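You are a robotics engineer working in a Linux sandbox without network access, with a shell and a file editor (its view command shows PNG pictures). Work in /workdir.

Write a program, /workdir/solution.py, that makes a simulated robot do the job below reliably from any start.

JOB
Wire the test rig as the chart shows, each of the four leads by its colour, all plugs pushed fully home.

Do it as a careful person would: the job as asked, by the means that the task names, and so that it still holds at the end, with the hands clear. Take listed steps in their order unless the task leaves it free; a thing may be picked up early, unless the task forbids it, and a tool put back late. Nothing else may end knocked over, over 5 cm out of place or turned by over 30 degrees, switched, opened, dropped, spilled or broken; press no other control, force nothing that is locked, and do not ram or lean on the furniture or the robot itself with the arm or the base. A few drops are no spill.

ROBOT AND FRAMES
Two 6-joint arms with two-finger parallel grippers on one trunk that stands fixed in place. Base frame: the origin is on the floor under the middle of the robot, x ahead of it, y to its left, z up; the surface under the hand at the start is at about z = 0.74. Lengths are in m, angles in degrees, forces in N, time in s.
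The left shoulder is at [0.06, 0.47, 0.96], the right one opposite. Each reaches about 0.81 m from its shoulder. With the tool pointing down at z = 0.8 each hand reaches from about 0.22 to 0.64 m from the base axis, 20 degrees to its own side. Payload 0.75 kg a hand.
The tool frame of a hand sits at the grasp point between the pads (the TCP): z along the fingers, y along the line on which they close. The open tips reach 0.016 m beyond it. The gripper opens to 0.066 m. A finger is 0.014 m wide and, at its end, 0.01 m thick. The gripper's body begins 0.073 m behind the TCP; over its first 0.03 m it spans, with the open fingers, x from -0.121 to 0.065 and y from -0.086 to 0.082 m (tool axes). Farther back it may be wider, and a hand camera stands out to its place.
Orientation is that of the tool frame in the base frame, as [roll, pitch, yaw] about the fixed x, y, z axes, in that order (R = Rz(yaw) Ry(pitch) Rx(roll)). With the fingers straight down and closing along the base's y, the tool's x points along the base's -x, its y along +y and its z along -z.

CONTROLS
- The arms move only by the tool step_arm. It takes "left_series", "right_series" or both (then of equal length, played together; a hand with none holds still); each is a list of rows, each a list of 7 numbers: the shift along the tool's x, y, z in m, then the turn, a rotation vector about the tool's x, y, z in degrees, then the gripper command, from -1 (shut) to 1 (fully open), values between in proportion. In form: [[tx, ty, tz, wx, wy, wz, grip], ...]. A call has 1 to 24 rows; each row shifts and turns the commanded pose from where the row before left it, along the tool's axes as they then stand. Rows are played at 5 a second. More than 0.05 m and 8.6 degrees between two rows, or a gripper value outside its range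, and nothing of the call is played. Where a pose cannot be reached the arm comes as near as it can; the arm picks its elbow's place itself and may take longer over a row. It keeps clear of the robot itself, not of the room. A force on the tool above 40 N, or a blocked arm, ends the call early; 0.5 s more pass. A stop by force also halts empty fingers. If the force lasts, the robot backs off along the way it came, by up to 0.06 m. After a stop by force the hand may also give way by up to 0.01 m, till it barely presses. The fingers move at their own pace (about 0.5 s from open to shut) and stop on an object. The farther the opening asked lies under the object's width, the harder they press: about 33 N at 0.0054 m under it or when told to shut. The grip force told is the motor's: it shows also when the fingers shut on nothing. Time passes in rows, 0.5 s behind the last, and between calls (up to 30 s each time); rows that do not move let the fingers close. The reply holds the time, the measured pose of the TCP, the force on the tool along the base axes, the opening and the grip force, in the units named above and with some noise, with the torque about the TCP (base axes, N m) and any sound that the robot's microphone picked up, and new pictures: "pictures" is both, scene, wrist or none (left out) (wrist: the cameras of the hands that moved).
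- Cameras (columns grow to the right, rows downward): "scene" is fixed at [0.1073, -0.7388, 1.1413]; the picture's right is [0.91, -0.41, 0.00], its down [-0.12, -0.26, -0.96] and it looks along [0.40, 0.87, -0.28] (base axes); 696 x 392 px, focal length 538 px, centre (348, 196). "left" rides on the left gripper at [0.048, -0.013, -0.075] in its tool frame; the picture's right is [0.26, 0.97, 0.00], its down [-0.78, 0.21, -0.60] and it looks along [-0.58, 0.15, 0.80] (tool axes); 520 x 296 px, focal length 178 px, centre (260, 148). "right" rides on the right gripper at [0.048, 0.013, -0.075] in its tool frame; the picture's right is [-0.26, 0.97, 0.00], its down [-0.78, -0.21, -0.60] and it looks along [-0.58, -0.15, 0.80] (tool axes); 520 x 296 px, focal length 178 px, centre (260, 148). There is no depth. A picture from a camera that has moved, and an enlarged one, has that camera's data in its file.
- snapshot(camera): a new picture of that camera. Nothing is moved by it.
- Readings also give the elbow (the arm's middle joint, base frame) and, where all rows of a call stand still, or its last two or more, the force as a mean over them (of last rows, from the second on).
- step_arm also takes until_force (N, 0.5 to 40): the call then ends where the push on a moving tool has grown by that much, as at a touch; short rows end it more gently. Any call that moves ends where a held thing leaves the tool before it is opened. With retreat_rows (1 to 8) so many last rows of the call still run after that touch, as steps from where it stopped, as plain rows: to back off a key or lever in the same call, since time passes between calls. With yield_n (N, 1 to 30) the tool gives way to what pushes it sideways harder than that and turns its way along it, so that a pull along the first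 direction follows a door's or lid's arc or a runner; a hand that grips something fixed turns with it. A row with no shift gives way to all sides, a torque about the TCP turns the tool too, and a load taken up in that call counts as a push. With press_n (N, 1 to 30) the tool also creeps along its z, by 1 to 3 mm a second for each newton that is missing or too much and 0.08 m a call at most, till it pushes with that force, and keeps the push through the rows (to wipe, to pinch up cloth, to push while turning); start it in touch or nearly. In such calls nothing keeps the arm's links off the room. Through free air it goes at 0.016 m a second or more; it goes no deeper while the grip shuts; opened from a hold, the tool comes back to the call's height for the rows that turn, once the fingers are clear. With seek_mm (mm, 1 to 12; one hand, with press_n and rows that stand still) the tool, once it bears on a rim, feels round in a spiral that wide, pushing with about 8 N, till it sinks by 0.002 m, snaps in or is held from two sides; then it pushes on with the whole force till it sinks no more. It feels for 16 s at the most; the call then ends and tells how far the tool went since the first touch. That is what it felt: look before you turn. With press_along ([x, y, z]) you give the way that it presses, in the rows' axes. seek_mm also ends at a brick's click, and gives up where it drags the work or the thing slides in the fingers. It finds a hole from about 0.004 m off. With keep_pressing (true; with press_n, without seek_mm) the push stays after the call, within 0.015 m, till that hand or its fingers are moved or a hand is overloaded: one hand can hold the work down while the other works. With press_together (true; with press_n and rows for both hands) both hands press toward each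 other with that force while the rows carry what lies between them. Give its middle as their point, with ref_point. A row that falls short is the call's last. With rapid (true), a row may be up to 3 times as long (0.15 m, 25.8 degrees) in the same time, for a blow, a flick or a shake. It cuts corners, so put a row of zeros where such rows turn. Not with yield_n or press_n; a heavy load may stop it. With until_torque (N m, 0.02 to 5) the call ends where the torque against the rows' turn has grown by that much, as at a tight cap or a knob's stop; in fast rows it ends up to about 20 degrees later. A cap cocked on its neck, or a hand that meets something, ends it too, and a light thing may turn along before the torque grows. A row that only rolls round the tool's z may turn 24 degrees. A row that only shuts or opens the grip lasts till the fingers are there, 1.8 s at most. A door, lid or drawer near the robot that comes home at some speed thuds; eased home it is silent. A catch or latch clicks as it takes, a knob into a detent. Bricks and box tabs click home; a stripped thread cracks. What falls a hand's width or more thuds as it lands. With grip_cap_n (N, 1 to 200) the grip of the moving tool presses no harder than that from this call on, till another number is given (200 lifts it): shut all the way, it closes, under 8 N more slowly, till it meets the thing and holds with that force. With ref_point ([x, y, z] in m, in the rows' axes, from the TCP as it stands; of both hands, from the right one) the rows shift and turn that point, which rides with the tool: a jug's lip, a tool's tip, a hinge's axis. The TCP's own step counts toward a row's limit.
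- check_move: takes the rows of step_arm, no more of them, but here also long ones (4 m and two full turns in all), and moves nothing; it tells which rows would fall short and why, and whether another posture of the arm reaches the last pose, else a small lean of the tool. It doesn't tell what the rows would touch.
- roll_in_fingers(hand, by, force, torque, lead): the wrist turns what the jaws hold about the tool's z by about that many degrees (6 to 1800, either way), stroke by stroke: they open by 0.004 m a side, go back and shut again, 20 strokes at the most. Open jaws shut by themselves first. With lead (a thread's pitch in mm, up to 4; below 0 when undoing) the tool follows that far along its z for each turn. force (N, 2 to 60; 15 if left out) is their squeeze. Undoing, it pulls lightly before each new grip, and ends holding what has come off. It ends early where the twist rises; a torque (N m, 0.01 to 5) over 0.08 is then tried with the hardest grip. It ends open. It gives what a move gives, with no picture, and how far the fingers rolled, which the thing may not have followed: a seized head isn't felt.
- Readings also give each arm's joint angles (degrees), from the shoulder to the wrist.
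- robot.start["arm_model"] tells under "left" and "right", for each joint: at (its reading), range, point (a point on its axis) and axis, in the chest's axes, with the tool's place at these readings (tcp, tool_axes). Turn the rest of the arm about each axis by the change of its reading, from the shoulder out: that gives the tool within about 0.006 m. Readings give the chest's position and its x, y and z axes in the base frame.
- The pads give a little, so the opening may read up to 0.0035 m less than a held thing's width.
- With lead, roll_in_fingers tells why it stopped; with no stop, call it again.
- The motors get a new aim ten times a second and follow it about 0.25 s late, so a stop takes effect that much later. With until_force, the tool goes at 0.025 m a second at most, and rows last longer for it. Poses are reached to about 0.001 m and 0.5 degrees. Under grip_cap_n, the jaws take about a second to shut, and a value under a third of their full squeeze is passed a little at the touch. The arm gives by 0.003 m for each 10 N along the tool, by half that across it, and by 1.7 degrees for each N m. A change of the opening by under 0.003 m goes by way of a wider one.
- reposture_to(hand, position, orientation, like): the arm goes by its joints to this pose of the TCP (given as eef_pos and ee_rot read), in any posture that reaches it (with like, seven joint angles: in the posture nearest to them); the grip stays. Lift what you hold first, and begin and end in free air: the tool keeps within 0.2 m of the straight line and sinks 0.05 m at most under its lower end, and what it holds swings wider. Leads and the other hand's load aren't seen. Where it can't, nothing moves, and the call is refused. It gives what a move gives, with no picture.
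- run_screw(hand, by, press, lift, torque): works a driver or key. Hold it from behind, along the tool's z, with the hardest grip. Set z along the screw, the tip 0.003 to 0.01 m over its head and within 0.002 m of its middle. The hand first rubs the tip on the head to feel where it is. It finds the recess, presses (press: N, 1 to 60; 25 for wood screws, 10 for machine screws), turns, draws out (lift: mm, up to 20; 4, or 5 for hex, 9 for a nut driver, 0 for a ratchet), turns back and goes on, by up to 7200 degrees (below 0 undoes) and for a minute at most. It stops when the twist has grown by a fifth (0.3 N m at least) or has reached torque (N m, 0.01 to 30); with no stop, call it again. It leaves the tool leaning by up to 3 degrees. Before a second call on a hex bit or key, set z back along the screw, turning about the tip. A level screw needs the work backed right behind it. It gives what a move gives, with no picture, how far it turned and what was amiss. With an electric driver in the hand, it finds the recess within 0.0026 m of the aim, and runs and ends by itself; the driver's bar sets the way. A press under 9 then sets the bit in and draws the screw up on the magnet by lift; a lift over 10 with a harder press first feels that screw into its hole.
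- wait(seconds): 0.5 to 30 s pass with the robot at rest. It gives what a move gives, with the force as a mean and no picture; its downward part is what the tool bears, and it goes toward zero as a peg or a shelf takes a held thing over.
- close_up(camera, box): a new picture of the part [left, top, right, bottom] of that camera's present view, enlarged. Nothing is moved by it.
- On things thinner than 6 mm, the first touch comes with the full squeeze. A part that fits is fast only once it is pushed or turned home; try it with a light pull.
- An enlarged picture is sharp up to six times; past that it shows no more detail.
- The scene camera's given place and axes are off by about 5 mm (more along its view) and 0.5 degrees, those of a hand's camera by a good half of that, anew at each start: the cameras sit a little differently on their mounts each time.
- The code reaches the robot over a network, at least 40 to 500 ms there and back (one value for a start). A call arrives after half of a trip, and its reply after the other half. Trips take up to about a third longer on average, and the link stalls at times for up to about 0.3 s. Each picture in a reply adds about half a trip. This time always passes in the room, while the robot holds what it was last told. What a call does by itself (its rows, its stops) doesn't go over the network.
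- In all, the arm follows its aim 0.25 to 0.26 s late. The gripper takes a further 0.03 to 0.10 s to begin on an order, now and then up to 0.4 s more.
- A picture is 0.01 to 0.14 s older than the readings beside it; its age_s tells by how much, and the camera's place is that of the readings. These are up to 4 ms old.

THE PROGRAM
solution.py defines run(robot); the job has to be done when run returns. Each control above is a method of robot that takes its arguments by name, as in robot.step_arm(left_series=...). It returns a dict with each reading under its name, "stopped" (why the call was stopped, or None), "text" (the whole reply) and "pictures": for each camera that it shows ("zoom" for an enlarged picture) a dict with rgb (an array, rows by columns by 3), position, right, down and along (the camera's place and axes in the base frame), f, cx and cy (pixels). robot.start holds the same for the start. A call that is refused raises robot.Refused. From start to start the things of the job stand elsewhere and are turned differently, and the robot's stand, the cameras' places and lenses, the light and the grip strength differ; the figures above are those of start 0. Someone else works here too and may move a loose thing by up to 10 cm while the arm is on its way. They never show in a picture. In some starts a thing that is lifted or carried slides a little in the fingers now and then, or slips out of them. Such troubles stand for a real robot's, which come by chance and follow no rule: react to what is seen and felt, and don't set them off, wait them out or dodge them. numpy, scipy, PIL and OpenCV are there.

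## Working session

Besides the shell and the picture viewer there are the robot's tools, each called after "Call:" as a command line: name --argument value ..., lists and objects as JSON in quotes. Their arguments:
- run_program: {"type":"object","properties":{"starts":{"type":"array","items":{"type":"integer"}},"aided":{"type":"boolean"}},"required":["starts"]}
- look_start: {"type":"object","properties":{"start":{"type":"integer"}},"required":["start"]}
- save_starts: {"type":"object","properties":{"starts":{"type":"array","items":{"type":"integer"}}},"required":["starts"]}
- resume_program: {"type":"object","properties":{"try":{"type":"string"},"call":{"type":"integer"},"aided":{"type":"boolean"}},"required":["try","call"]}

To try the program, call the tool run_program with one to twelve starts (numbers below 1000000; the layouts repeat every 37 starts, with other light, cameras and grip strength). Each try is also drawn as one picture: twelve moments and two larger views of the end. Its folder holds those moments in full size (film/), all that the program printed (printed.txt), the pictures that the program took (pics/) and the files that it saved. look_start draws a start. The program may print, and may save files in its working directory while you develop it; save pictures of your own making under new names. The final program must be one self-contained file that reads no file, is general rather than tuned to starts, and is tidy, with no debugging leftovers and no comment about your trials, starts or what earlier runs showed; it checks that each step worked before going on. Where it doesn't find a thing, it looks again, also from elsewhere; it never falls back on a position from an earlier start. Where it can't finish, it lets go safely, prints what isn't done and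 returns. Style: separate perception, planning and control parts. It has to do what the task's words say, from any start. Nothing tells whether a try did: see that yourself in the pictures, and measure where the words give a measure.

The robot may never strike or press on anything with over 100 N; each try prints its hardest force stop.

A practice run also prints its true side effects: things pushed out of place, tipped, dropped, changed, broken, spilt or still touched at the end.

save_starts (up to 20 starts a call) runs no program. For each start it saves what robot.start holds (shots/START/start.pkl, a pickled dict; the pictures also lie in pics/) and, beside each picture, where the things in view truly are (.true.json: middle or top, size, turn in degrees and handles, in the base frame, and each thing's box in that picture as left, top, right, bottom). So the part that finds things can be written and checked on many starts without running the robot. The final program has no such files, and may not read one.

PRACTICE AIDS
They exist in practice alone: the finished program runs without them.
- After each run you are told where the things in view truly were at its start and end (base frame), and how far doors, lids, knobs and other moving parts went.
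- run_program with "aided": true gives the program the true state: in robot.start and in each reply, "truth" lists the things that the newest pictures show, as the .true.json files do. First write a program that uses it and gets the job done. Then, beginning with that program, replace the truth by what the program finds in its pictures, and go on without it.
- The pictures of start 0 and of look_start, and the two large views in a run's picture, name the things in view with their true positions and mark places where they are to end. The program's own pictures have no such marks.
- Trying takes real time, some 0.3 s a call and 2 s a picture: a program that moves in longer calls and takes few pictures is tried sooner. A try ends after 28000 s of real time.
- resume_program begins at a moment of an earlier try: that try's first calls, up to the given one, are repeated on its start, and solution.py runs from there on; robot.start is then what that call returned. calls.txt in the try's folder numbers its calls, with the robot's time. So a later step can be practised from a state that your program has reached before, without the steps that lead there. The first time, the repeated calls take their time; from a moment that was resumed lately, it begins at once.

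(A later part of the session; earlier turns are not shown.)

```bash
cd /workdir; cat dev/src/l_plan.py
```

```text
# ======================================================================================
# Planning: grasps, and the order of the plugs
# ======================================================================================

GRIP_BACK = 0.019
STANDOFF = 0.018
CARRY_X, CARRY_Z = -0.055, 0.084
TRAVEL_Z = 0.105
ROBOT_DECK = np.array([(-0.3, -0.6, 0), (0.19, 0.6, 0.835)])
GRIPPER_BODY = grid(np.linspace(-0.121, 0.065, 10), np.linspace(-0.086, 0.086, 9), [-0.103, -0.073])

# `handle` is the plug or the piece of cable that is gripped and `grip` the tool's pose in its
# frame. With a `place` it is laid down there, and not taken to a socket.
Grasp = namedtuple("Grasp", "ease hand handle grip place", defaults=(None,))
View = namedtuple("View", "ease hand pose")


def tip_of(kind):
    return frame((SHAPES[kind].nose * MM, 0, 0))


def levelled(pose):
    return flat(*pose[:3, 3], heading(pose))


def raised(pose, height):
    return moved(pose, (0, 0, height))


def grip_on(kind, lean, back):
    """The tool in a plug's frame, with the fingertips level with the plug's underside."""
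    height = 7 * abs(np.sin(lean)) + 16 * np.cos(lean) - SHAPES[kind].height / 2
    return frame((-GRIP_BACK - back, 0, height * MM), tool_axes(0, lean))


def side_gaps(plug):
    """How far the open fingers are to stand from a plug's left and right side."""
    return np.clip(np.array(plug.room) - 0.011, 0.0025, 0.008 if plug.kind == "cable" else 0.004)


def hover_over(plug, grip):
    return levelled(plug.pose) @ moved(grip, (-0.012, 0, 0.07))


def before_socket(name, distance):
    """A plug's pose with its tip this far in front of a socket."""
    return socket_pose(name) @ frame((-distance, 0, 0)) @ inverse(tip_of(SOCKETS[name].kind))


def plan_view(hands, x, y, height):
    """A hand, and a tool pose well within its reach from which its camera sees what lies round a place."""
    views = []
    for hand, back in product(hands, np.arange(0, 0.1, 0.01)):
        level = turn((0, -20 * DEG, 0)) @ tool_axes((-14 if hand.side == "left" else 14) * DEG, 0)
        pose = frame((x - height / 2 - back, y, height), level)
        views.append(View(min(hand.arm.margin(pose), 11 * DEG) - 2 * back - 2 * DEG * hand.parked, hand, pose))
    return max(views, key=lambda view: view.ease)


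def in_box(points, corners, margin):
    return ((points > corners.min(0) - margin) & (points < corners.max(0) + margin)).all(1).any()


def hand_is_clear(arm, pose, opening, solids, margin):
    """Whether a hand at this pose keeps off these solids, the bench and the robot's own deck."""
    shares = np.linspace(0, 1, 7)[:, None, None, None]
    fingers = carry(pose, np.concatenate([(shares * corners[:, None] + (1 - shares) * corners).reshape(-1, 3)
                                          for corners in finger_solids(opening, [FINGER[0], FINGERTIP])]))
    body = carry(pose, GRIPPER_BODY)
    return not (any(in_box(fingers, solid, margin) or in_box(body, solid, 0.008) for solid in solids)
                or body[:, 2].min() < 0.015 or in_box(carry(arm.calibration.rig, body), ROBOT_DECK, 0.005))


def plan_grasp(hands, plug, goals, solids, leans=range(5, 46, 5), backs=(0, 0.004)):
    """The best way to take a plug from where it lies through the poses `goals`, or None."""
    start, width, options = levelled(plug.pose), SHAPES[plug.kind].width * MM, []
    for hand in hands:
        for lean, back in grid(np.array(leans) * DEG, backs):
            grip = grip_on(plug.kind, lean, back)
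            poses = [hover_over(plug, grip)] + [raised(start @ grip, height) for height in (0.045, 0.03, 0.015, 0)]
            poses += [goal @ grip for goal in goals]
            margin = min(hand.arm.margin(pose) for pose in poses)
            if margin > 0:
                ease = min(margin, 12 * DEG) - 0.15 * abs(lean - 25 * DEG) - 1.5 * DEG * hand.parked
                options.append((Grasp(ease - 30 * back, hand, plug, grip), poses))
    for grasp, poses in sorted(options, key=lambda option: -option[0].ease):
        openings = [width + 0.02] + [width + 2 * side_gaps(plug).max()] * 4 + [width] * len(goals)
        if all(hand_is_clear(grasp.hand.arm, *state, solids, 0.003) for state in zip(poses, openings)):
            return grasp
    return None


def plan_connection(hands, plug, name, plugged):
    goals = [socket_pose(name), raised(before_socket(name, STANDOFF + 0.01), 0.02)]
    return plan_grasp(hands, plug, goals, obstacles(plugged))


def overhang(plug, name, far_y=None):
    """How much the lead from a socket would hang in the way of the fingers at a loose plug, from 0 to 1.

    The lead comes straight out, sinks to the mat and bends toward `far_y`.
    """
    x, y, _ = carry(plug.pose, (-GRIP_BACK, 0, 0))
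    near_y = socket_pose(name)[1, 3]
    bent_y = near_y if far_y is None else near_y + (far_y - near_y) * ramp(x, -0.05, -0.25)
    aside = max(y - max(near_y, bent_y), min(near_y, bent_y) - y)
    return (0.3 + 0.7 * ramp(x, -0.17, -0.11)) * ramp(aside, 0.038, 0.022)


def resting_places(plug, name, others, near_y):
    """The plug lying at places in front of the devices, the best for the way to its socket first."""
    def crowding(place):
        return (sum(overhang(place, other) for other in SOCKETS if other != name)
                + sum(ramp(apart(place, other, 0.1), 0.035, 0.02) + ramp(apart(other, place, 0.1), 0.035, 0.02)
                      for other in others)
                + 4 * abs(place.pose - socket_pose(name))[1, 3] + 2 * abs(place.pose - plug.pose)[1, 3]
                + abs(heading(place.pose)) + 2 * abs(place.pose[0, 3] + 0.06))

    ys = near_y + np.arange(-0.08, 0.081, 0.01)
    return sorted((plug._replace(pose=laid(x, y, yaw, plug.kind))
                   for x, y, yaw in grid([-0.04, -0.07, -0.11], ys, np.array([0, -20, 20]) * DEG)), key=crowding)


def plan_relay(takers, hands, plug, name, others, plugged):
    """A grasp for one of `takers` that lays a plug where one of `hands` can take it to its socket; or None."""
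    def grasp_through(*goals):
        return plan_grasp(takers, plug, goals, obstacles(plugged), range(-15, 46, 10), (0, 0.004, 0.009))

    for place in resting_places(plug, name, others, socket_pose(name)[1, 3])[:60] if grasp_through() else []:
        onward = plan_connection(hands, place, name, plugged)
        if onward and onward.ease > 0:
            grasp = grasp_through(place.pose, raised(place.pose, 0.04))
            if grasp:
                return grasp._replace(place=place.pose)
    return None


def plan_drag(hands, plug, name, others, plugged):
    """A grasp on a plug's cable that pulls the plug into the open; or None."""
    def awkwardness(piece):
        return (4 * ramp(min(piece.room), 0.018, 0.004) + 2 * sum(overhang(piece, other) for other in plugged)
                + 20 * abs(apart(piece, plug) - 0.015))

    places = [place for place in resting_places(plug, name, others, plug.pose[1, 3])
              if place.pose[0, 3] < -0.06 and np.linalg.norm((place.pose - plug.pose)[:2, 3]) > 0.04]
    for piece in sorted(plug.cable, key=awkwardness)[:12]:
        for place in places[:8]:
            goal = place.pose @ inverse(levelled(plug.pose)) @ piece.pose
            grasp = plan_grasp(hands, piece, [goal, raised(goal, 0.04)], obstacles(plugged), range(-5, 36, 10), [0])
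            if grasp:
                return grasp._replace(place=goal)
    return None


def pairings(seen, wanted):
    """Each loose plug with the sockets that it may go to; twin plugs keep their order from left to right."""
    pairs = []
    for plug in seen:
        names = [name for name in wanted if (COLOUR_OF[name], SOCKETS[name].kind) == plug[:2]]
        twins = [other for other in seen if other is not plug and other[:2] == plug[:2]]
        if twins and len(names) == 2:
            names = [names[int(plug.pose[1, 3] < twins[0].pose[1, 3])]]
        pairs += [(plug, name) for name in names]
    return pairs


def choose_move(seen, wanted, plugged, failures, cleared):
    """The plug and socket to deal with next, and whether the plug is only to be laid out of the way.

    Plugs with room and leads that lie on top go first, and no socket is filled while a plug lies under it.
    """
    def covered(plug, name):
        return [(overhang(other, name, spine(plug, 0.1)[0, 1]), other, goal) for other, goal in pairs if other is not plug]

    def cost(pair):
        plug, name = pair
        return (6 * ramp(min(plug.room), 0.013, 0.004) + 8 * (1 - plug.score) + 3 * failures[name]
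                + 8 * sum(cover[0] for cover in covered(plug, name)) + 5 * (plug.colour in pinned)
                + 2 * sum(overhang(plug, other) for other in plugged)
                + 4 * abs(plug.pose - socket_pose(name))[1, 3] + 3 * socket_pose(name)[1, 3])

    pairs = pairings(seen, wanted)
    pinned = {plug.colour for plug, other in product(seen, seen) if other.colour in plug.under}
    if not pairs:
        return None
    plug, name = min(pairs, key=cost)
    for _, other, goal in covered(plug, name):
        if overhang(other, name) > 0.6 and goal not in cleared:
            return other, goal, True
    return plug, name, False
```

```bash
cd /workdir; cat dev/src/e_plugs.py; cat dev/src/n_eye.py
```

```text
# ======================================================================================
# Perception: loose plugs on the mat
# ======================================================================================

# `room` is the free width of mat to the left and right of the place where a plug is gripped.
# `cable` lists short pieces of its cable, each described like a plug, and `under` the
# colours of the leads that lie across that cable. A plug is `fouled` if a lead lies at its nose.
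Plug = namedtuple("Plug", "colour kind pose score room cable under fouled",
                  defaults=(1.0, (0.02, 0.02), (), frozenset(), False))


def ramp(values, low, high):
    return np.clip((values - low) / (high - low), 0, 1)


def laid(x, y, yaw, kind):
    return flat(x, y, SHAPES[kind].height / 2 * MM, yaw)


def bench_places(picture, camera, height):
    """Where each pixel's ray meets the level plane at this height, and how far away that is."""
    columns, rows = np.meshgrid(*(np.arange(n) + 0.5 for n in picture.size))
    rays = np.dstack([(np.dstack([columns, rows]) - picture.centre) / picture.focal, np.ones_like(rows)])
    rays = rays @ camera[:3, :3].T
    depth = (camera[2, 3] - height) / np.maximum(-rays[..., 2], 1e-3)
    return camera[:3, 3] + rays * depth[..., None], depth


def mat_colour(picture, camera):
    """The mat's colour where it shows in front of the devices, or None."""
    places = bench_places(picture, camera, 0)[0]
    x, y = places[..., 0], places[..., 1]
    chosen = (picture.hidden == 0) & (x > -0.25) & (x < -0.01) & (y > -0.33) & (y < 0.28)
    return np.median(picture.rgb[chosen], 0) if chosen.mean() > 0.05 else None


def colour_maps(picture):
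    """How much of each lead's colour, and of the mat's, each pixel shows; NaN where the bench is hidden."""
    rgb = cv2.GaussianBlur(picture.rgb, (0, 0), 0.7) / MAT.astype(np.float32)
    green = rgb[..., 1]
    plain = (np.abs(rgb / (green[..., None] + 0.02) - 1).max(-1) < 0.1) & (green > 0.4) & (picture.hidden == 0)
    sums = cv2.resize(np.dstack([rgb, np.ones_like(green)]) * plain[..., None], None, fx=0.125, fy=0.125,
                      interpolation=cv2.INTER_AREA)
    sums = cv2.resize(cv2.GaussianBlur(sums, (0, 0), picture.focal / 150), green.shape[::-1]) + 0.01
    red, green, blue = np.moveaxis(rgb / (sums[..., :3] / sums[..., 3:]), -1, 0)
    warm, grey = red - green, np.minimum(red, blue) - green
    yellow = (green - blue) / np.maximum(warm, 0.1)
    maps = {"red": ramp(warm, 0.2, 0.7) * ramp(yellow, 0.3, 0.15) * ramp(green, 1.1, 0.9),
            "orange": ramp(warm, 0.15, 0.55) * ramp(yellow, 0.15, 0.3),
            "white": ramp(grey, 0.03, 0.11) * ramp(green, 0.7, 0.95),
            "black": ramp(green - 3 * np.clip(grey, 0, 0.04), 0.62, 0.38) * ramp(warm, 0.35, 0.2),
            "mat": plain}
    return {colour: np.where(picture.hidden > 0, np.nan, values).astype(np.float32) for colour, values in maps.items()}


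def plug_pattern(kind):
    """Points in and beside a plug, and their weights: above zero where its colour belongs."""
    length, width, _, _, nose, _, _ = SHAPES[kind]
    along, half = np.linspace(-length + 2, -2.5, 6), width / 2
    groups = [(grid(along, [1.3 - half, half - 1.3]), 0.3), (grid(-length - np.arange(3, 18, 3), [0]), 0.15),
              (grid(along, [-half - 1.7, half + 1.7]), -0.3), (grid(-length - np.array([2.5, 6]), [-5, 5]), -0.1),
              (grid([2], [1 - half, half - 1]), -0.07), (grid([nose - 1, nose + 4], [0]), -0.08)]
    return (np.concatenate([points for points, _ in groups]) * MM,
            np.concatenate([np.full(len(points), weight / len(points)) for points, weight in groups]))


def plug_scores(picture, values, kind, poses):
    """How well a plug at each of these poses in the camera's frame explains a colour map, from -1 to 1."""
    points, weights = plug_pattern(kind)
    rise = np.where(weights < 0, 0.35 * SHAPES[kind].height * MM, 0)
    seen = [sample(values, picture.project(np.c_[points, sign * rise] @ poses[:, :3, :3].transpose(0, 2, 1)
                                           + poses[:, None, :3, 3]), np.nan) for sign in (-1, 1)]
    return np.nan_to_num(2 * np.fmin(*seen) - 1) @ weights


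def thick_spots(picture, values, camera):
    """Places on the bench where a colour lies thicker than a cable, the thickest first."""
    xs, ys = np.arange(-0.4, 0.07, 0.0015), np.arange(-0.5, 0.45, 0.0015)
    places = grid(xs, ys, [4 * MM])
    local = carry(inverse(camera), places)
    steep = np.linalg.norm(local, axis=1) < 2.6 * camera[2, 3]
    top = (np.nan_to_num(sample(values, picture.project(local))) * steep).reshape(len(xs), len(ys))
    thick = cv2.GaussianBlur(top, (0, 0), 2.0)
    thick = np.where(thick > 0.6, thick - cv2.GaussianBlur(top, (0, 0), 9.0), 0)
    spots = []
    while len(spots) < 12 and thick.max() > 0.25:
        row, column = np.unravel_index(thick.argmax(), thick.shape)
        spots.append(np.array([xs[row], ys[column]]))
        cv2.circle(thick, (int(column), int(row)), 12, 0, -1)
    return spots


def fit_loose(picture, values, camera, colour, kind, spot):
    """The best plug of this kind round a spot."""
    to_camera, middle = inverse(camera), middle_of(kind)
    poses = np.array([to_camera @ laid(*spot, yaw, kind) for yaw in np.arange(0, 360, 10) * DEG])
    shifts = np.array([frame(shift) for shift in grid(np.arange(-12, 13, 2) * MM, np.arange(-4.5, 5, 1.5) * MM, [0])])
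    poses = (poses[:, None] @ shifts @ inverse(middle)).reshape(-1, 4, 4)
    scores = plug_scores(picture, values, kind, poses)
    pose, share = poses[scores.argmax()], 0
    if scores.max() > 0.4:
        reach, model = MM / pose[2, 3], plug_model(kind, TINTS[colour])
        poses = np.array([pose @ frame(shift) for shift in grid(np.arange(-9, 4.1, 0.75) * MM, [-MM, 0, MM], [0])])
        pose = poses[edge_scores(picture, poses, model(picture, pose), max(1, 0.6 * reach * picture.focal)).argmax()]
        pose, share, _, _ = fit_pose([picture], model, pose @ middle, pose, spread((2, 2, 0.5), (2, 1, 5)),
                                     (2.5 * reach, 1.5 * reach, reach))
    return Plug(colour, kind, camera @ pose, 0.7 * plug_scores(picture, values, kind, pose[None])[0] + 0.3 * share)


def on_mat(picture, maps, camera, plug):
    angles = np.arange(0, 360, 10) * DEG
    ring = np.c_[32 * np.cos(angles) - 12, 20 * np.sin(angles), 0 * angles] * MM
    seen = sample(maps["mat"], picture.project(carry(inverse(camera) @ plug.pose, ring)), np.nan)
    return np.nansum(seen) > 0.55 * np.isfinite(seen).sum()


def room_beside(picture, maps, camera, plug, stretch=(-23, -7)):
    """How far the mat is free of leads on either side of a stretch (mm) of a plug; by default where it is gripped."""
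    pose, half = inverse(camera) @ plug.pose, SHAPES[plug.kind].width / 2 * MM
    along, widths = np.arange(*stretch, 1.5) * MM, np.arange(0, 0.021, 0.001)
    body, nose = (picture.outline(carry(pose, solid * (1, 1.3, 1.3)))[:, 0] for solid in PLUG_SOLIDS[plug.kind][:2])
    room = []
    for side in (1, -1):
        pixels = picture.project(carry(pose, grid(along, side * (half + widths), [0])))
        own = inside(body, pixels) | inside(nose, pixels)
        taken = np.max([np.nan_to_num(sample(maps[colour], pixels)) * ~(own & (colour in (plug.colour, "black")))
                        for colour in CHART], 0)
        blocked = (taken > 0.7).reshape(len(along), -1).sum(0) >= 2
        room.append(widths[blocked.argmax()] if blocked.any() else widths[-1])
    return tuple(room)


def follow_cable(picture, maps, camera, plug):
    """The pieces of a plug's cable that show, from the plug on."""
    def strength(poses):
        points = grid([0], [-1.3 * MM, 0, 1.3 * MM], [0], [1]) @ (inverse(camera) @ poses).swapaxes(-1, -2)
        return np.nan_to_num(sample(maps[plug.colour], picture.project(points[..., :3]))).mean(-1)

    bends = np.arange(-16, 17, 2) * DEG
    steps = np.array([flat(0, 0, 0, bend) @ frame((-0.005, 0, 0)) for bend in bends])
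    arcs = np.array([np.linalg.matrix_power(steps, count) for count in (1, 2, 3, 4)])
    pose, pieces, unseen = laid(*spine(plug, SLEEVE * MM)[0, :2], heading(plug.pose), "cable"), [], 0
    while unseen < 5 and len(pieces) < 30:
        pose = pose @ steps[(strength(pose @ arcs).mean(0) - 0.4 * np.abs(bends)).argmax()]
        unseen = 0 if strength(pose) > 0.45 else unseen + 1
        if not unseen:
            piece = Plug(plug.colour, "cable", pose @ inverse(middle_of("cable")))
            pieces.append(piece._replace(room=room_beside(picture, maps, camera, piece)))
    return pieces


def leads_across(picture, maps, camera, plug):
    """The colours of the other leads that lie over a plug or its cable."""
    course = np.array([plug.pose[:3, 3]] + [spine(part)[6] for part in [plug, *plug.cable]])
    pixels = picture.project(carry(inverse(camera), np.linspace(course[:-1], course[1:], 16)))
    hidden = sample(maps[plug.colour], pixels, np.nan) < 0.3
    return {colour for colour in CHART if (hidden & (sample(maps[colour], pixels) > 0.6)).sum() > 2}


def find_plugs(picture, camera, names, near=None):
    """Sightings of the plugs for these sockets, on the mat or `near` a plug, the surest first.

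    Poses are in the rig's frame. One plug may be listed as both of its lead's kinds.
    """
    def plausible(plug):
        if near:
            return plug.score > 0.55 and np.linalg.norm(spine(plug) - spine(near), axis=1).max() < 0.02
        return plug.score > 0.9 or plug.score > 0.62 and on_mat(picture, maps, camera, plug)

    plugs, maps = [], colour_maps(picture)
    found = [fit_loose(picture, maps[colour], camera, colour, kind, spot)
             for colour, kind in sorted({(COLOUR_OF[name], SOCKETS[name].kind) for name in names})
             for spot in thick_spots(picture, maps[colour], camera)]
    for plug in sorted(found, key=lambda plug: -plug.score):
        if plausible(plug) and all(apart(plug, other) > 0.008 for other in plugs if other[:2] == plug[:2]):
            at_nose = room_beside(picture, maps, camera, plug, (-7, SHAPES[plug.kind].nose + 4))
            plug = plug._replace(room=room_beside(picture, maps, camera, plug), fouled=min(at_nose) < 0.0015,
                                 cable=follow_cable(picture, maps, camera, plug))
            plugs.append(plug._replace(under=leads_across(picture, maps, camera, plug)))
    return plugs


def likeliest(sightings, names):
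    """The choice of sightings that best accounts for the plugs of these sockets."""
    plugs = []
    for colour, ends in CHART.items():
        options = [[None] + [plug for plug in sightings if plug[:2] == (colour, SOCKETS[name].kind)]
                   for name in ends if name in names]
        choices = [[plug for plug in choice if plug] for choice in product(*options)]
        plugs += max((choice for choice in choices if len(choice) < 2 or apart(*choice) > 0.008),
                     key=lambda choice: sum(plug.score - 0.55 for plug in choice))
    return plugs


def in_view(picture, camera, plug):
    points = np.c_[plug_pattern(plug.kind)[0], np.zeros(len(plug_pattern(plug.kind)[1]))]
    return picture.shows(picture.project(carry(inverse(camera) @ plug.pose, points))).mean() > 0.9


def spine(plug, tail=0.0):
    """Points along a plug's axis from back to front, with so much of its cable taken as straight."""
    return carry(plug.pose, grid(np.linspace(-SHAPES[plug.kind].length * MM - tail, 0, 12), [0], [0]))


def apart(plug, other, tail=0.0):
    """The least distance from a plug's axis to that of another and its tail."""
    return np.linalg.norm(spine(plug)[:, None] - spine(other, tail), axis=-1).min()


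def alike(plug, other):
    return plug[:2] == other[:2] and np.linalg.norm(spine(plug) - spine(other), axis=1).max() < 0.012
# ======================================================================================
# Control: the camera on a hand
# ======================================================================================

class Eye:
    """Takes a hand's pictures and keeps its arm's calibration true by them."""

    def __init__(self, arm):
        picture = Picture(arm.robot.start["pictures"][arm.side])
        self.arm, self.gains, self.located = arm, 1.0, False
        self.size, self.focal, self.centre = picture.size, picture.focal, picture.centre
        self.mount, self.mount_known = inverse(arm.reading) @ picture.given_pose, False
        self.find_mount(picture)

    @property
    def pose(self):
        return self.arm.pose @ self.mount

    def find_mount(self, picture):
        fit = fit_mount(picture, self.mount, self.arm.opening)
        if fit.share > 0.7:
            self.mount, self.mount_known = inverse(fit.pose), True

    def mask(self, picture, on_tool=(), in_rig=(), margin=0.012):
        solids = [carry(inverse(self.mount), solid) for solid in on_tool]
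        picture.hide(solids + [carry(inverse(self.pose), solid) for solid in in_rig], margin)

    def close(self, point, zoom):
        """An enlarged picture round a point of the rig's frame."""
        point, half = carry(inverse(self.pose), point), self.size / zoom / 2
        middle = np.clip(point[:2] / point[2] * self.focal + self.centre, half, self.size - half)
        box = np.round(np.r_[middle - half, middle + half]).astype(int).tolist()
        return Picture(self.arm.call("close_up", camera=self.arm.side, box=box)["pictures"]["zoom"], self.gains)

    def look(self, carried=()):
        """Take a picture and correct the arm's calibration by it. Returns whether the rig showed."""
        self.arm.play([self.arm.aim], pictures="wrist")
        picture = Picture(self.arm.reply["pictures"][self.arm.side], self.gains)
        if not self.mount_known and self.arm.opening > 0.05:
            self.find_mount(picture)
        self.mask(picture, finger_solids(self.arm.opening) + list(carried))
        found = self.located and self.locate(picture, False) or self.locate(picture, True)
        self.located |= found
        mat = mat_colour(picture, self.pose)
        if mat is not None:
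            self.gains = self.gains * MAT / mat
        return found

    def search_rig(self):
        """The rig's pose in the base frame, with nothing known of it before; or None."""
        arm, before = self.arm, self.arm.calibration
        picture = Picture(arm.call("snapshot", camera=arm.side)["pictures"][arm.side])
        self.mask(picture, finger_solids(arm.opening))
        rig = guess_rig(picture)
        arm.calibration = Calibration(arm.kinematics, rig, rough=True)
        found = self.locate(picture, True)
        arm.calibration = before
        return rig if found else None

    def locate(self, picture, search):
        arm, guess, start = self.arm, inverse(self.pose), None
        pivot = guess @ frame(arm.pose[:3, 3])
        if search:
            turns = grid(*[np.arange(-9, 9.1, 1.5) * DEG] * 3)
            poses = np.array([pivot @ frame(rotation=turn(vector)) @ inverse(pivot) @ guess for vector in turns])
            start = poses[edge_scores(picture, poses, RIG_MARKS, 2.5).argmax()]
        fit = fit_pose([picture], lambda *_: RIG_MARKS, pivot, guess, arm.calibration.uncertainty(arm.reading),
                       (0.05, 0.04, 0.03, 0.02, 0.012, 0.007, 0.004), start)
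        found = fit.share > 0.55 and fit.count > 50
        if found:
            arm.calibration.update(arm.reading, inverse(self.mount @ fit.pose), fit.covariance)
        return found

    def loose_plugs(self, picture, names, plugged, near=None):
        self.mask(picture, finger_solids(self.arm.opening), obstacles(plugged), 0.006)
        return find_plugs(picture, self.pose, names, near)

    def held_pose(self, plug):
        """The pose on the tool of a plug that was last known to be held as `plug`, or None."""
        picture = self.close((self.arm.pose @ plug.pose @ middle_of(plug.kind))[:3, 3], 3)
        nearer_finger = finger_solids(self.arm.opening)[int(self.mount[1, 3] < 0)::2]
        self.mask(picture, nearer_finger, margin=0.002)
        fits = [fit_held(picture, inverse(self.mount) @ plug.pose, plug.kind, plug.colour, False)]
        if fits[0].share < 0.85:
            fits.append(fit_held(picture, inverse(self.mount) @ plug.pose, plug.kind, plug.colour, True))
        best = max(fits, key=lambda fit: fit.share)
        return self.mount @ best.pose if best.share > 0.6 else None

    def gaps(self, names):
        """How far the plugs in these neighbouring sockets stand out from home; None for an empty socket."""
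        picture = self.close(np.mean([socket_pose(name)[:3, 3] for name in names], 0) - (0.015, 0, 0), 3)
        self.mask(picture, finger_solids(self.arm.opening), margin=0.004)
        return {name: fit_seated(picture, self.pose, name) for name in names}
```

```bash
cd /workdir; cat dev/tr.sh; cat dev/tracer.py; sh dev/tr.sh 029_start72 170 | sed -n 1,140p
```

```text
grep -v '^c[0-9]*    [lr] ' /workdir/runs/$1/trace.txt | grep -v '   loc\|fit_held\|held_pose\|> glide\|> lower\|> let_go\|look_from\|fit_seated\|> push_home' | cut -c1-${2:-260}
"""dev wrapper: runs sol.run with a trace file and overlays"""
import sys,os; sys.path.insert(0,'/workdir/dev')
import numpy as np, cv2, kit
np.set_printoptions(precision=1,suppress=True,linewidth=220)
U=np.r_[[1e3]*3,[57.3]*3]
def install(S,robot,pics=True):
    F=open('trace.txt','w'); os.makedirs('ov',exist_ok=True)
    def T(*a): print(f'c{robot.n}',*a,file=F,flush=True)
    def P(M): return f'({M[0,3]*1e3:.1f},{M[1,3]*1e3:.1f},{M[2,3]*1e3:.1f} y{S.heading(M)*57.3:.0f} p{-np.arcsin(M[2,0])*57.3:.1f} r{np.arctan2(M[2,1],M[2,2])*57.3:.0f})'
    def fmt(x):
        if isinstance(x,S.Plug): return f'{x.colour[0]}{x.kind[0]}{P(x.pose)} s{x.score:.2f} room{x.room[0]*1e3:.0f}/{x.room[1]*1e3:.0f}'+''.join(' under-'+u for u in x.under)+' FOULED'*bool(x.fouled)
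        if isinstance(x,S.Fit): return f'fit{P(x.pose)} {x.share:.2f} {x.count}'
        if isinstance(x,S.Hand): return x.side
        if isinstance(x,S.Grasp): return f'grasp {x.hand.side} lean{np.arcsin(x.grip[0,2])*57.3:.0f} back{-x.grip[0,3]*1e3:.0f} ease{x.ease*57.3:.0f}'+('' if x.place is None else f' {fmt(x.handle)} to {P(x.place)}')
        if isinstance(x,np.ndarray): return P(x) if x.shape==(4,4) else str(x*1e3) if x.size<7 else '.'
        if isinstance(x,dict): return str({k:None if v is None else round(float(v)*1e3,1) for k,v in x.items()})
        if isinstance(x,(list,tuple)): return '['+', '.join(map(fmt,x))+']'
        if isinstance(x,(float,np.floating)): return f'{x:.4f}'
        if isinstance(x,(str,int,bool,np.bool_,type(None))): return str(x)
        return '.'
    def wrap(o,n,pre=False,args=True):
        if not hasattr(o,n): return
        f=getattr(o,n)
        def g(*a,**k):
            if pre: T('>',n,*map(fmt,a))
            try: r=f(*a,**k)
            except S.Trouble as t: T('!!',n,t); raise
            if not pre or r is not None: T('=',n,*(map(fmt,a) if args and not pre else []),'->',fmt(r))
            return r
        setattr(o,n,g)
    for n in 'look_from pick insert glide push_home draw_back let_go lay_down lower drag unhook'.split(): wrap(S.Hand,n,True)
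    wrap(S.Hand,'in_line',args=False)
    for n in 'reseat inspect'.split(): wrap(S.Job,n,True)
    for n in 'look_closer plan'.split(): wrap(S.Job,n,args=False)
    for n in 'held_pose gaps loose_plugs'.split(): wrap(S.Eye,n,args=False)
    for n in 'choose_move plan_relay plan_drag'.split(): wrap(S,n,args=False)
    hands={}; cnt=[0]
    hi=S.Hand.__init__
    def init(s,*a): hi(s,*a); hands[s.side]=s; T('mount',s.side,s.eye.mount_known,s.eye.mount[:3,3]*1e3)
    S.Hand.__init__=init
    pl=S.Arm.play
    def play(s,aims,*a,**k):
        try: return pl(s,aims,*a,**k)
        finally: after(s,aims,k)
    def after(s,aims,k):
        h=hands[s.side]
        w='tip'+P(s.pose@h.held.pose@S.tip_of(h.held.kind)) if h.held else 'tcp'+P(s.pose@S.frame(rotation=S.FINGERS_DOWN))
        extra={k:str(v)[:90] for k,v in s.reply.items() if not k.startswith(('left','right','chest','t','pictures','stops')) and v}
        T('  ',s.side[0],len(aims),w,'lead',(s.aim-s.reading)[:3,3]*1e3,'F',np.array(s.reply[s.side+'_contact_force']),f'o{s.opening*1e3:.1f} q{s.joints[3]*57.3:.0f}/{s.joints[4]*57.3:.0f}',extra or '',f"P{k['press_n']}" if 'press_n' in k else '')
    S.Arm.play=play
    def save(p,items,tag):
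        if not pics: return
        a=(255*(p.rgb.clip(0,255)/255)**.8).astype(np.uint8)[:,:,::-1].copy()
        for pose,pts,col in items:
            for u in p.project(S.carry(pose,pts)):
                if np.abs(u).max()<5000: cv2.circle(a,tuple(np.round((u-.5)*8).astype(int).tolist()),4,col,-1,cv2.LINE_AA,3)
        a=np.ascontiguousarray(a[::-1,::-1]); cv2.putText(a,f'c{robot.n} {tag}',(4,16),0,.55,(255,0,255),1,cv2.LINE_AA)
        cnt[0]+=1; cv2.imwrite(f'ov/{robot.n:04d}_{cnt[0]:03d}{tag.split()[0]}.jpg',a,[1,92])
    fp=S.fit_pose
    def fit_pose(ps,model,*a,**k):
        f=fp(ps,model,*a,**k); who=sys._getframe(1).f_code.co_name
        if who=='locate': T('   loc',f'{f.share:.2f}',f.count,S.gap(S.inverse(f.pose),S.inverse(a[1]))*U)
        if who in('fit_held','fit_seated'): T('   '+who,f'{f.share:.2f}',f.count)
        if who in('locate','fit_held','fit_seated'): save(ps[0],[(f.pose,model(ps[0],f.pose).point[::2],(255,0,255) if who!='locate' else (0,0,255))],f'{who} {f.share:.2f}')
        return f
    S.fit_pose=fit_pose
    fi=S.find_plugs
    def find_plugs(p,C,*a):
        r=fi(p,C,*a); g=S.inverse(C)
        save(p,[(g@q.pose,S.joined([S.silhouette_marks(p,g@q.pose,s,S.ANY,pitch=2) for s in S.PLUG_SOLIDS[q.kind][:2]]).point,(255,0,0)) for q in r],'find '+' '.join(f'{q.colour[0]}{q.kind[0]}{q.score:.2f}' for q in r)); return r
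    S.find_plugs=find_plugs
    return T
def traced(S,robot):
    robot=kit.Log(robot); install(S,robot); S.run(robot)

def resumed(S,robot,run,plugged):
    old=kit.readlog(f'/workdir/runs/{run}')[0][2]; now=robot.start
    robot=kit.Log(robot); robot.start=old; install(S,robot); job=S.Job(robot); job.locate_rig(); job.locate_rig=lambda:None
    for h in job.hands: h.arm.take(now); h.arm.aim=h.arm.reading
    job.plugged=list(plugged); job.work(); job.use(None); print('home',job.home)
c0 mount left True [ 48.6 -12.8 -75.8]
c0 mount right True [ 48.9  13.3 -75.2]
c4 = loose_plugs -> [rb(-112.9,134.1,4.6 y-38 p0.0 r0) s0.99 room20/20, bb(-41.3,106.2,4.6 y2 p0.2 r-0) s0.98 room20/20, bb(-37.7,41.5,4.6 y2 p0.2 r0) s0.98 room20/20, rb
c7 = loose_plugs -> [rb(-150.9,87.6,4.7 y-39 p-0.0 r-1) s1.00 room15/20, bb(-38.5,44.1,4.5 y2 p0.1 r0) s0.99 room20/20, bb(-41.6,108.3,4.6 y1 p0.1 r-0) s0.98 room20/20, w
c11 = loose_plugs -> [ow(-85.8,-246.2,3.9 y-2 p0.3 r0) s1.00 room20/20, on(-87.8,-310.7,3.2 y-2 p0.1 r0) s0.99 room20/20, wn(-122.7,-77.6,3.3 y8 p0.1 r0) s0.91 room20/20,
c11 = choose_move -> [ow(-85.8,-246.2,3.9 y-2 p0.3 r0) s1.00 room20/20, METER OUT, False]
c11 = plan -> grasp right lean25 back19 ease12
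c14 = loose_plugs -> [ow(-84.2,-246.0,3.6 y-1 p0.3 r0) s1.00 room20/20]
c14 = look_closer -> ow(-84.2,-246.0,3.6 y-1 p0.3 r0) s1.00 room20/20
c14 = plan -> grasp right lean25 back19 ease12
c14 > pick right ow(-84.2,-246.0,3.6 y-1 p0.3 r0) s1.00 room20/20 (-19.0,0.0,13.4 y180 p25.0 r180)
c27 > insert right METER OUT
c46 = in_line -> True
c49 = push_home -> True
c54 = loose_plugs -> [on(-84.0,-315.4,3.3 y-36 p0.0 r-0) s0.98 room20/20]
c54 = choose_move -> [on(-84.0,-315.4,3.3 y-36 p0.0 r-0) s0.98 room20/20, PHONE PORT, False]
c54 = plan -> grasp right lean25 back19 ease12
c57 = loose_plugs -> [on(-84.0,-316.8,3.0 y-37 p0.6 r-0) s1.00 room20/20]
c57 = look_closer -> on(-84.0,-316.8,3.0 y-37 p0.6 r-0) s1.00 room20/20
c57 = plan -> grasp right lean25 back19 ease12
c57 > pick right on(-84.0,-316.8,3.0 y-37 p0.6 r-0) s1.00 room20/20 (-19.0,0.0,14.1 y180 p25.0 r180)
c71 > insert right PHONE PORT
c90 = in_line -> True
c93 = push_home -> True
c98 = loose_plugs -> []
c98 = choose_move -> [ww(-127.2,-12.1,4.1 y8 p0.0 r0) s0.97 room20/20, DC SUPPLY USB, False]
c98 = plan -> grasp left lean25 back19 ease11
c102 = loose_plugs -> [ww(-113.9,-8.2,4.1 y9 p0.0 r-0) s0.83 room20/20]
c102 = look_closer -> ww(-113.9,-8.2,4.1 y9 p0.0 r-0) s0.83 room20/20
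c102 = plan -> grasp left lean25 back19 ease12
c102 > pick left ww(-113.9,-8.2,4.1 y9 p0.0 r-0) s0.83 room20/20 (-19.0,0.0,13.4 y180 p25.0 r180)
c106 !! pick the fingers came down on something
c112 = loose_plugs -> [bb(-38.0,43.9,4.5 y2 p0.1 r0) s0.99 room20/20, rb(-149.7,86.3,4.7 y-39 p0.0 r-0) s0.99 room15/20 under-black, ww(-129.2,-13.9,4.0 y8 p0.0 r0) s0.99
c112 = choose_move -> [wn(-119.7,-79.6,3.3 y8 p-0.0 r0) s0.97 room20/20, METER IN, False]
c112 = plan -> grasp right lean25 back19 ease10
c116 = loose_plugs -> [wn(-123.0,-78.4,3.2 y8 p0.2 r-0) s0.99 room20/20, ww(-121.9,-75.5,4.0 y13 p-0.0 r0) s0.57 room20/20]
c116 = look_closer -> wn(-123.0,-78.4,3.2 y8 p0.2 r-0) s0.99 room20/20
c116 = plan -> grasp right lean25 back19 ease12
c116 > pick right wn(-123.0,-78.4,3.2 y8 p0.2 r-0) s0.99 room20/20 (-19.0,0.0,14.1 y180 p25.0 r180)
c130 > insert right METER IN
c146 = in_line -> True
c149 = push_home -> True
c155 = loose_plugs -> [rb(-149.3,87.3,4.6 y-39 p0.0 r-1) s0.99 room15/20 under-black, rb(-110.5,138.6,4.7 y-39 p-0.0 r-0) s0.99 room20/20, bb(-38.1,44.3,4.6 y2 p0.1 r0) s
c155 = choose_move -> [ww(-121.6,1.0,4.1 y50 p0.0 r0) s0.87 room20/20, DC SUPPLY USB, False]
c155 = plan -> grasp left lean25 back19 ease12
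c158 = loose_plugs -> [ww(-122.1,8.5,4.2 y53 p-0.0 r-0) s0.81 room20/20]
c158 = look_closer -> ww(-122.1,8.5,4.2 y53 p-0.0 r-0) s0.81 room20/20
c158 = plan -> grasp left lean25 back19 ease12
c158 > pick left ww(-122.1,8.5,4.2 y53 p-0.0 r-0) s0.81 room20/20 (-19.0,0.0,13.4 y180 p25.0 r180)
c162 !! pick the fingers came down on something
c168 = loose_plugs -> [rb(-150.3,85.9,4.7 y-39 p0.0 r-1) s0.99 room15/20 under-black, rb(-111.3,137.6,4.6 y-39 p0.0 r-1) s0.98 room20/20, bb(-38.5,43.3,4.6 y2 p0.1 r0) s0
c168 = choose_move -> [ww(-129.3,3.9,4.0 y60 p0.0 r-0) s0.87 room20/20, DC SUPPLY USB, True]
c168 = plan_drag -> grasp left lean25 back19 ease12 wc(-148.4,-30.2,2.2 y62 p-0.0 r0) s1.00 room20/20 to (-109.1,-36.3,2.2 y2 p-0.0 r0)
c168 = plan -> grasp left lean25 back19 ease12 wc(-148.4,-30.2,2.2 y62 p-0.0 r0) s1.00 room20/20 to (-109.1,-36.3,2.2 y2 p-0.0 r0)
c170 > pick left wc(-148.4,-30.2,2.2 y62 p-0.0 r0) s1.00 room20/20 (-19.0,0.0,15.3 y180 p25.0 r180)
c174 !! pick the fingers came down on something
c180 = loose_plugs -> [rb(-150.1,85.9,4.7 y-39 p0.0 r-0) s0.99 room15/20 under-black, rb(-111.3,137.5,4.6 y-39 p-0.0 r-1) s0.98 room20/20, bb(-41.5,108.0,4.6 y2 p0.1 r-0)
c180 = choose_move -> [rb(-111.3,137.5,4.6 y-39 p-0.0 r-1) s0.98 room20/20, BOOT JIG +, False]
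c180 = plan -> grasp left lean5 back19 ease9
c183 = loose_plugs -> [rb(-109.6,130.0,4.8 y-38 p-0.1 r-1) s0.89 room2/20]
c183 = look_closer -> rb(-109.6,130.0,4.8 y-38 p-0.1 r-1) s0.89 room2/20
c183 = plan -> grasp left lean5 back19 ease9
c183 > pick left rb(-109.6,130.0,4.8 y-38 p-0.1 r-1) s0.89 room2/20 (-19.0,0.0,11.9 y180 p5.0 r180)
c188 !! pick the fingers came down on something
c194 = loose_plugs -> [bb(-41.6,105.9,4.6 y3 p0.2 r-0) s0.99 room20/20, rb(-114.9,130.9,4.6 y-39 p0.1 r-0) s0.99 room20/20, rb(-151.6,80.9,4.6 y-37 p0.1 r0) s0.96 room14/
c194 = choose_move -> [bb(-38.8,43.2,4.5 y2 p0.1 r0) s0.97 room20/20, DC SUPPLY -, False]
c194 = plan -> grasp left lean25 back19 ease12
c197 = loose_plugs -> [bb(-36.7,43.3,4.6 y2 p0.3 r-2) s1.00 room20/20]
c197 = look_closer -> bb(-36.7,43.3,4.6 y2 p0.3 r-2) s1.00 room20/20
c197 = plan -> grasp left lean25 back19 ease12
c197 > pick left bb(-36.7,43.3,4.6 y2 p0.3 r-2) s1.00 room20/20 (-19.0,0.0,12.8 y180 p25.0 r180)
c206 > insert left DC SUPPLY -
c221 = in_line -> True
c224 = push_home -> True
c230 = loose_plugs -> [bb(-42.2,105.5,4.6 y-1 p0.1 r0) s1.00 room20/20, rb(-115.3,130.5,4.6 y-39 p0.0 r-0) s0.99 room20/20, rb(-152.0,80.5,4.6 y-37 p0.1 r0) s0.93 room17/
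c230 = choose_move -> [rb(-152.0,80.5,4.6 y-37 p0.1 r0) s0.93 room17/20, DC SUPPLY +, False]
c230 = plan -> grasp left lean10 back19 ease10
c233 = loose_plugs -> [rb(-149.7,80.0,4.8 y-37 p-0.1 r-1) s0.85 room17/20]
c233 = look_closer -> rb(-149.7,80.0,4.8 y-37 p-0.1 r-1) s0.85 room17/20
c233 = plan -> grasp left lean10 back19 ease10
c233 > pick left rb(-149.7,80.0,4.8 y-37 p-0.1 r-1) s0.85 room17/20 (-19.0,0.0,12.3 y180 p10.0 r180)
c238 !! pick the fingers came down on something
c244 = loose_plugs -> [bb(-43.0,106.5,4.6 y-9 p0.1 r0) s0.98 room20/20, rb(-115.1,132.1,4.6 y-40 p0.0 r-0) s0.98 room20/19 FOULED, rb(-151.4,82.4,4.6 y-37 p0.0 r0) s0.95 
c244 = choose_move -> [rb(-151.4,82.4,4.6 y-37 p0.0 r0) s0.95 room20/20, DC SUPPLY +, False]
c244 = plan -> grasp left lean10 back19 ease10
c247 = loose_plugs -> [rb(-150.1,80.2,4.8 y-37 p-0.1 r-1) s0.87 room20/20]
c247 = look_closer -> rb(-150.1,80.2,4.8 y-37 p-0.1 r-1) s0.87 room20/20
c247 = plan -> grasp left lean10 back19 ease10
c247 > pick left rb(-150.1,80.2,4.8 y-37 p-0.1 r-1) s0.87 room20/20 (-19.0,0.0,12.3 y180 p10.0 r180)
c252 !! pick the fingers came down on something
c258 = loose_plugs -> [bb(-42.8,106.6,4.5 y-9 p0.2 r0) s0.99 room20/20, rb(-115.4,132.3,4.7 y-40 p0.0 r-0) s0.98 room20/20 FOULED, rb(-151.4,82.8,4.6 y-37 p0.0 r0) s0.95 
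c258 = choose_move -> [rb(-115.4,132.3,4.7 y-40 p0.0 r-0) s0.98 room20/20 FOULED, BOOT JIG +, False]
c258 = plan -> grasp left lean10 back19 ease9
c261 = loose_plugs -> [rb(-114.0,128.6,4.8 y-39 p-0.1 r-1) s0.89 room2/19 FOULED]
c261 = look_closer -> rb(-114.0,128.6,4.8 y-39 p-0.1 r-1) s0.89 room2/19 FOULED
c261 = plan -> grasp left lean5 back19 ease9
c261 > pick left rb(-114.0,128.6,4.8 y-39 p-0.1 r-1) s0.89 room2/19 FOULED (-19.0,0.0,11.9 y180 p5.0 r180)
c272 > unhook left [., ., ., ., ., ., ., .]
c273 > insert left BOOT JIG +
c290 = in_line -> True
c295 = push_home -> True
c300 = loose_plugs -> [bb(-42.4,106.6,4.6 y-8 p0.1 r0) s0.99 room20/20, rb(-151.6,78.5,4.6 y-41 p0.1 r0) s0.94 room20/20, ww(-130.7,0.8,4.0 y61 p-0.1 r-0) s0.84 room20/20
c300 = choose_move -> [bb(-42.4,106.6,4.6 y-8 p0.1 r0) s0.99 room20/20, BOOT JIG -, False]
c300 = plan -> grasp left lean20 back19 ease11
c303 = loose_plugs -> [bb(-41.3,105.8,4.6 y-8 p0.3 r-1) s0.98 room20/20]
c303 = look_closer -> bb(-41.3,105.8,4.6 y-8 p0.3 r-1) s0.98 room20/20
c303 = plan -> grasp left lean15 back19 ease11
c303 > pick left bb(-41.3,105.8,4.6 y-8 p0.3 r-1) s0.98 room20/20 (-19.0,0.0,12.6 y180 p15.0 r180)
c314 > insert left BOOT JIG -
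c330 = in_line -> True
c333 = push_home -> True
c338 = loose_plugs -> [rb(-160.5,64.0,4.6 y-68 p0.0 r0) s0.90 room20/3, ww(-131.2,0.1,4.0 y61 p-0.1 r-0) s0.87 room20/20]
c338 = choose_move -> [ww(-131.2,0.1,4.0 y61 p-0.1 r-0) s0.87 room20/20, DC SUPPLY USB, False]
c338 = plan -> grasp left lean25 back19 ease12
c341 = loose_plugs -> [ww(-133.2,5.6,4.4 y60 p-0.1 r-0) s0.97 room20/20]
c341 = look_closer -> ww(-133.2,5.6,4.4 y60 p-0.1 r-0) s0.97 room20/20
c341 = plan -> grasp left lean25 back19 ease12
c341 > pick left ww(-133.2,5.6,4.4 y60 p-0.1 r-0) s0.97 room20/20 (-19.0,0.0,13.4 y180 p25.0 r180)
c357 > insert left DC SUPPLY USB
c378 = in_line -> True
c381 = push_home -> True
c386 = loose_plugs -> [rb(-160.7,66.5,4.6 y-69 p-0.1 r-0) s0.88 room20/4]
c386 = choose_move -> [rb(-160.7,66.5,4.6 y-69 p-0.1 r-0) s0.88 room20/4, DC SUPPLY +, False]
c386 = plan_drag -> grasp left lean5 back19 ease9 rc(-175.5,104.7,2.2 y-73 p-0.0 r0) s1.00 room20/20 to (-111.0,46.7,2.2 y-4 p-0.0 r0)
c386 = plan -> grasp left lean5 back19 ease9 rc(-175.5,104.7,2.2 y-73 p-0.0 r0) s1.00 room20/20 to (-111.0,46.7,2.2 y-4 p-0.0 r0)
c388 > pick left rc(-175.5,104.7,2.2 y-73 p-0.0 r0) s1.00 room20/20 (-19.0,0.0,14.3 y180 p5.0 r180)
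c400 > drag left (-111.0,46.7,2.2 y-4 p-0.0 r0)
c411 = loose_plugs -> [rb(-72.1,23.5,4.7 y-37 p0.0 r0) s0.96 room20/20 under-black]
c411 = choose_move -> [rb(-72.1,23.5,4.7 y-37 p0.0 r0) s0.96 room20/20 under-black, DC SUPPLY +, False]
c411 = plan -> grasp left lean15 back19 ease11
c414 = loose_plugs -> [rb(-71.3,23.3,4.9 y-36 p-0.1 r-2) s1.00 room20/20]
c414 = look_closer -> rb(-71.3,23.3,4.9 y-36 p-0.1 r-2) s1.00 room20/20
c414 = plan -> grasp left lean15 back19 ease11
c414 > pick left rb(-71.3,23.3,4.9 y-36 p-0.1 r-2) s1.00 room20/20 (-19.0,0.0,12.6 y180 p15.0 r180)
c426 > insert left DC SUPPLY +
c444 = in_line -> True
c447 = push_home -> True
c449 > inspect .
c452 = gaps -> {'BOOT JIG +': 0.1, 'BOOT JIG -': -0.2}
c455 = gaps -> {'DC SUPPLY +': 0.3, 'DC SUPPLY -': 0.0, 'DC SUPPLY USB': 0.2}
```

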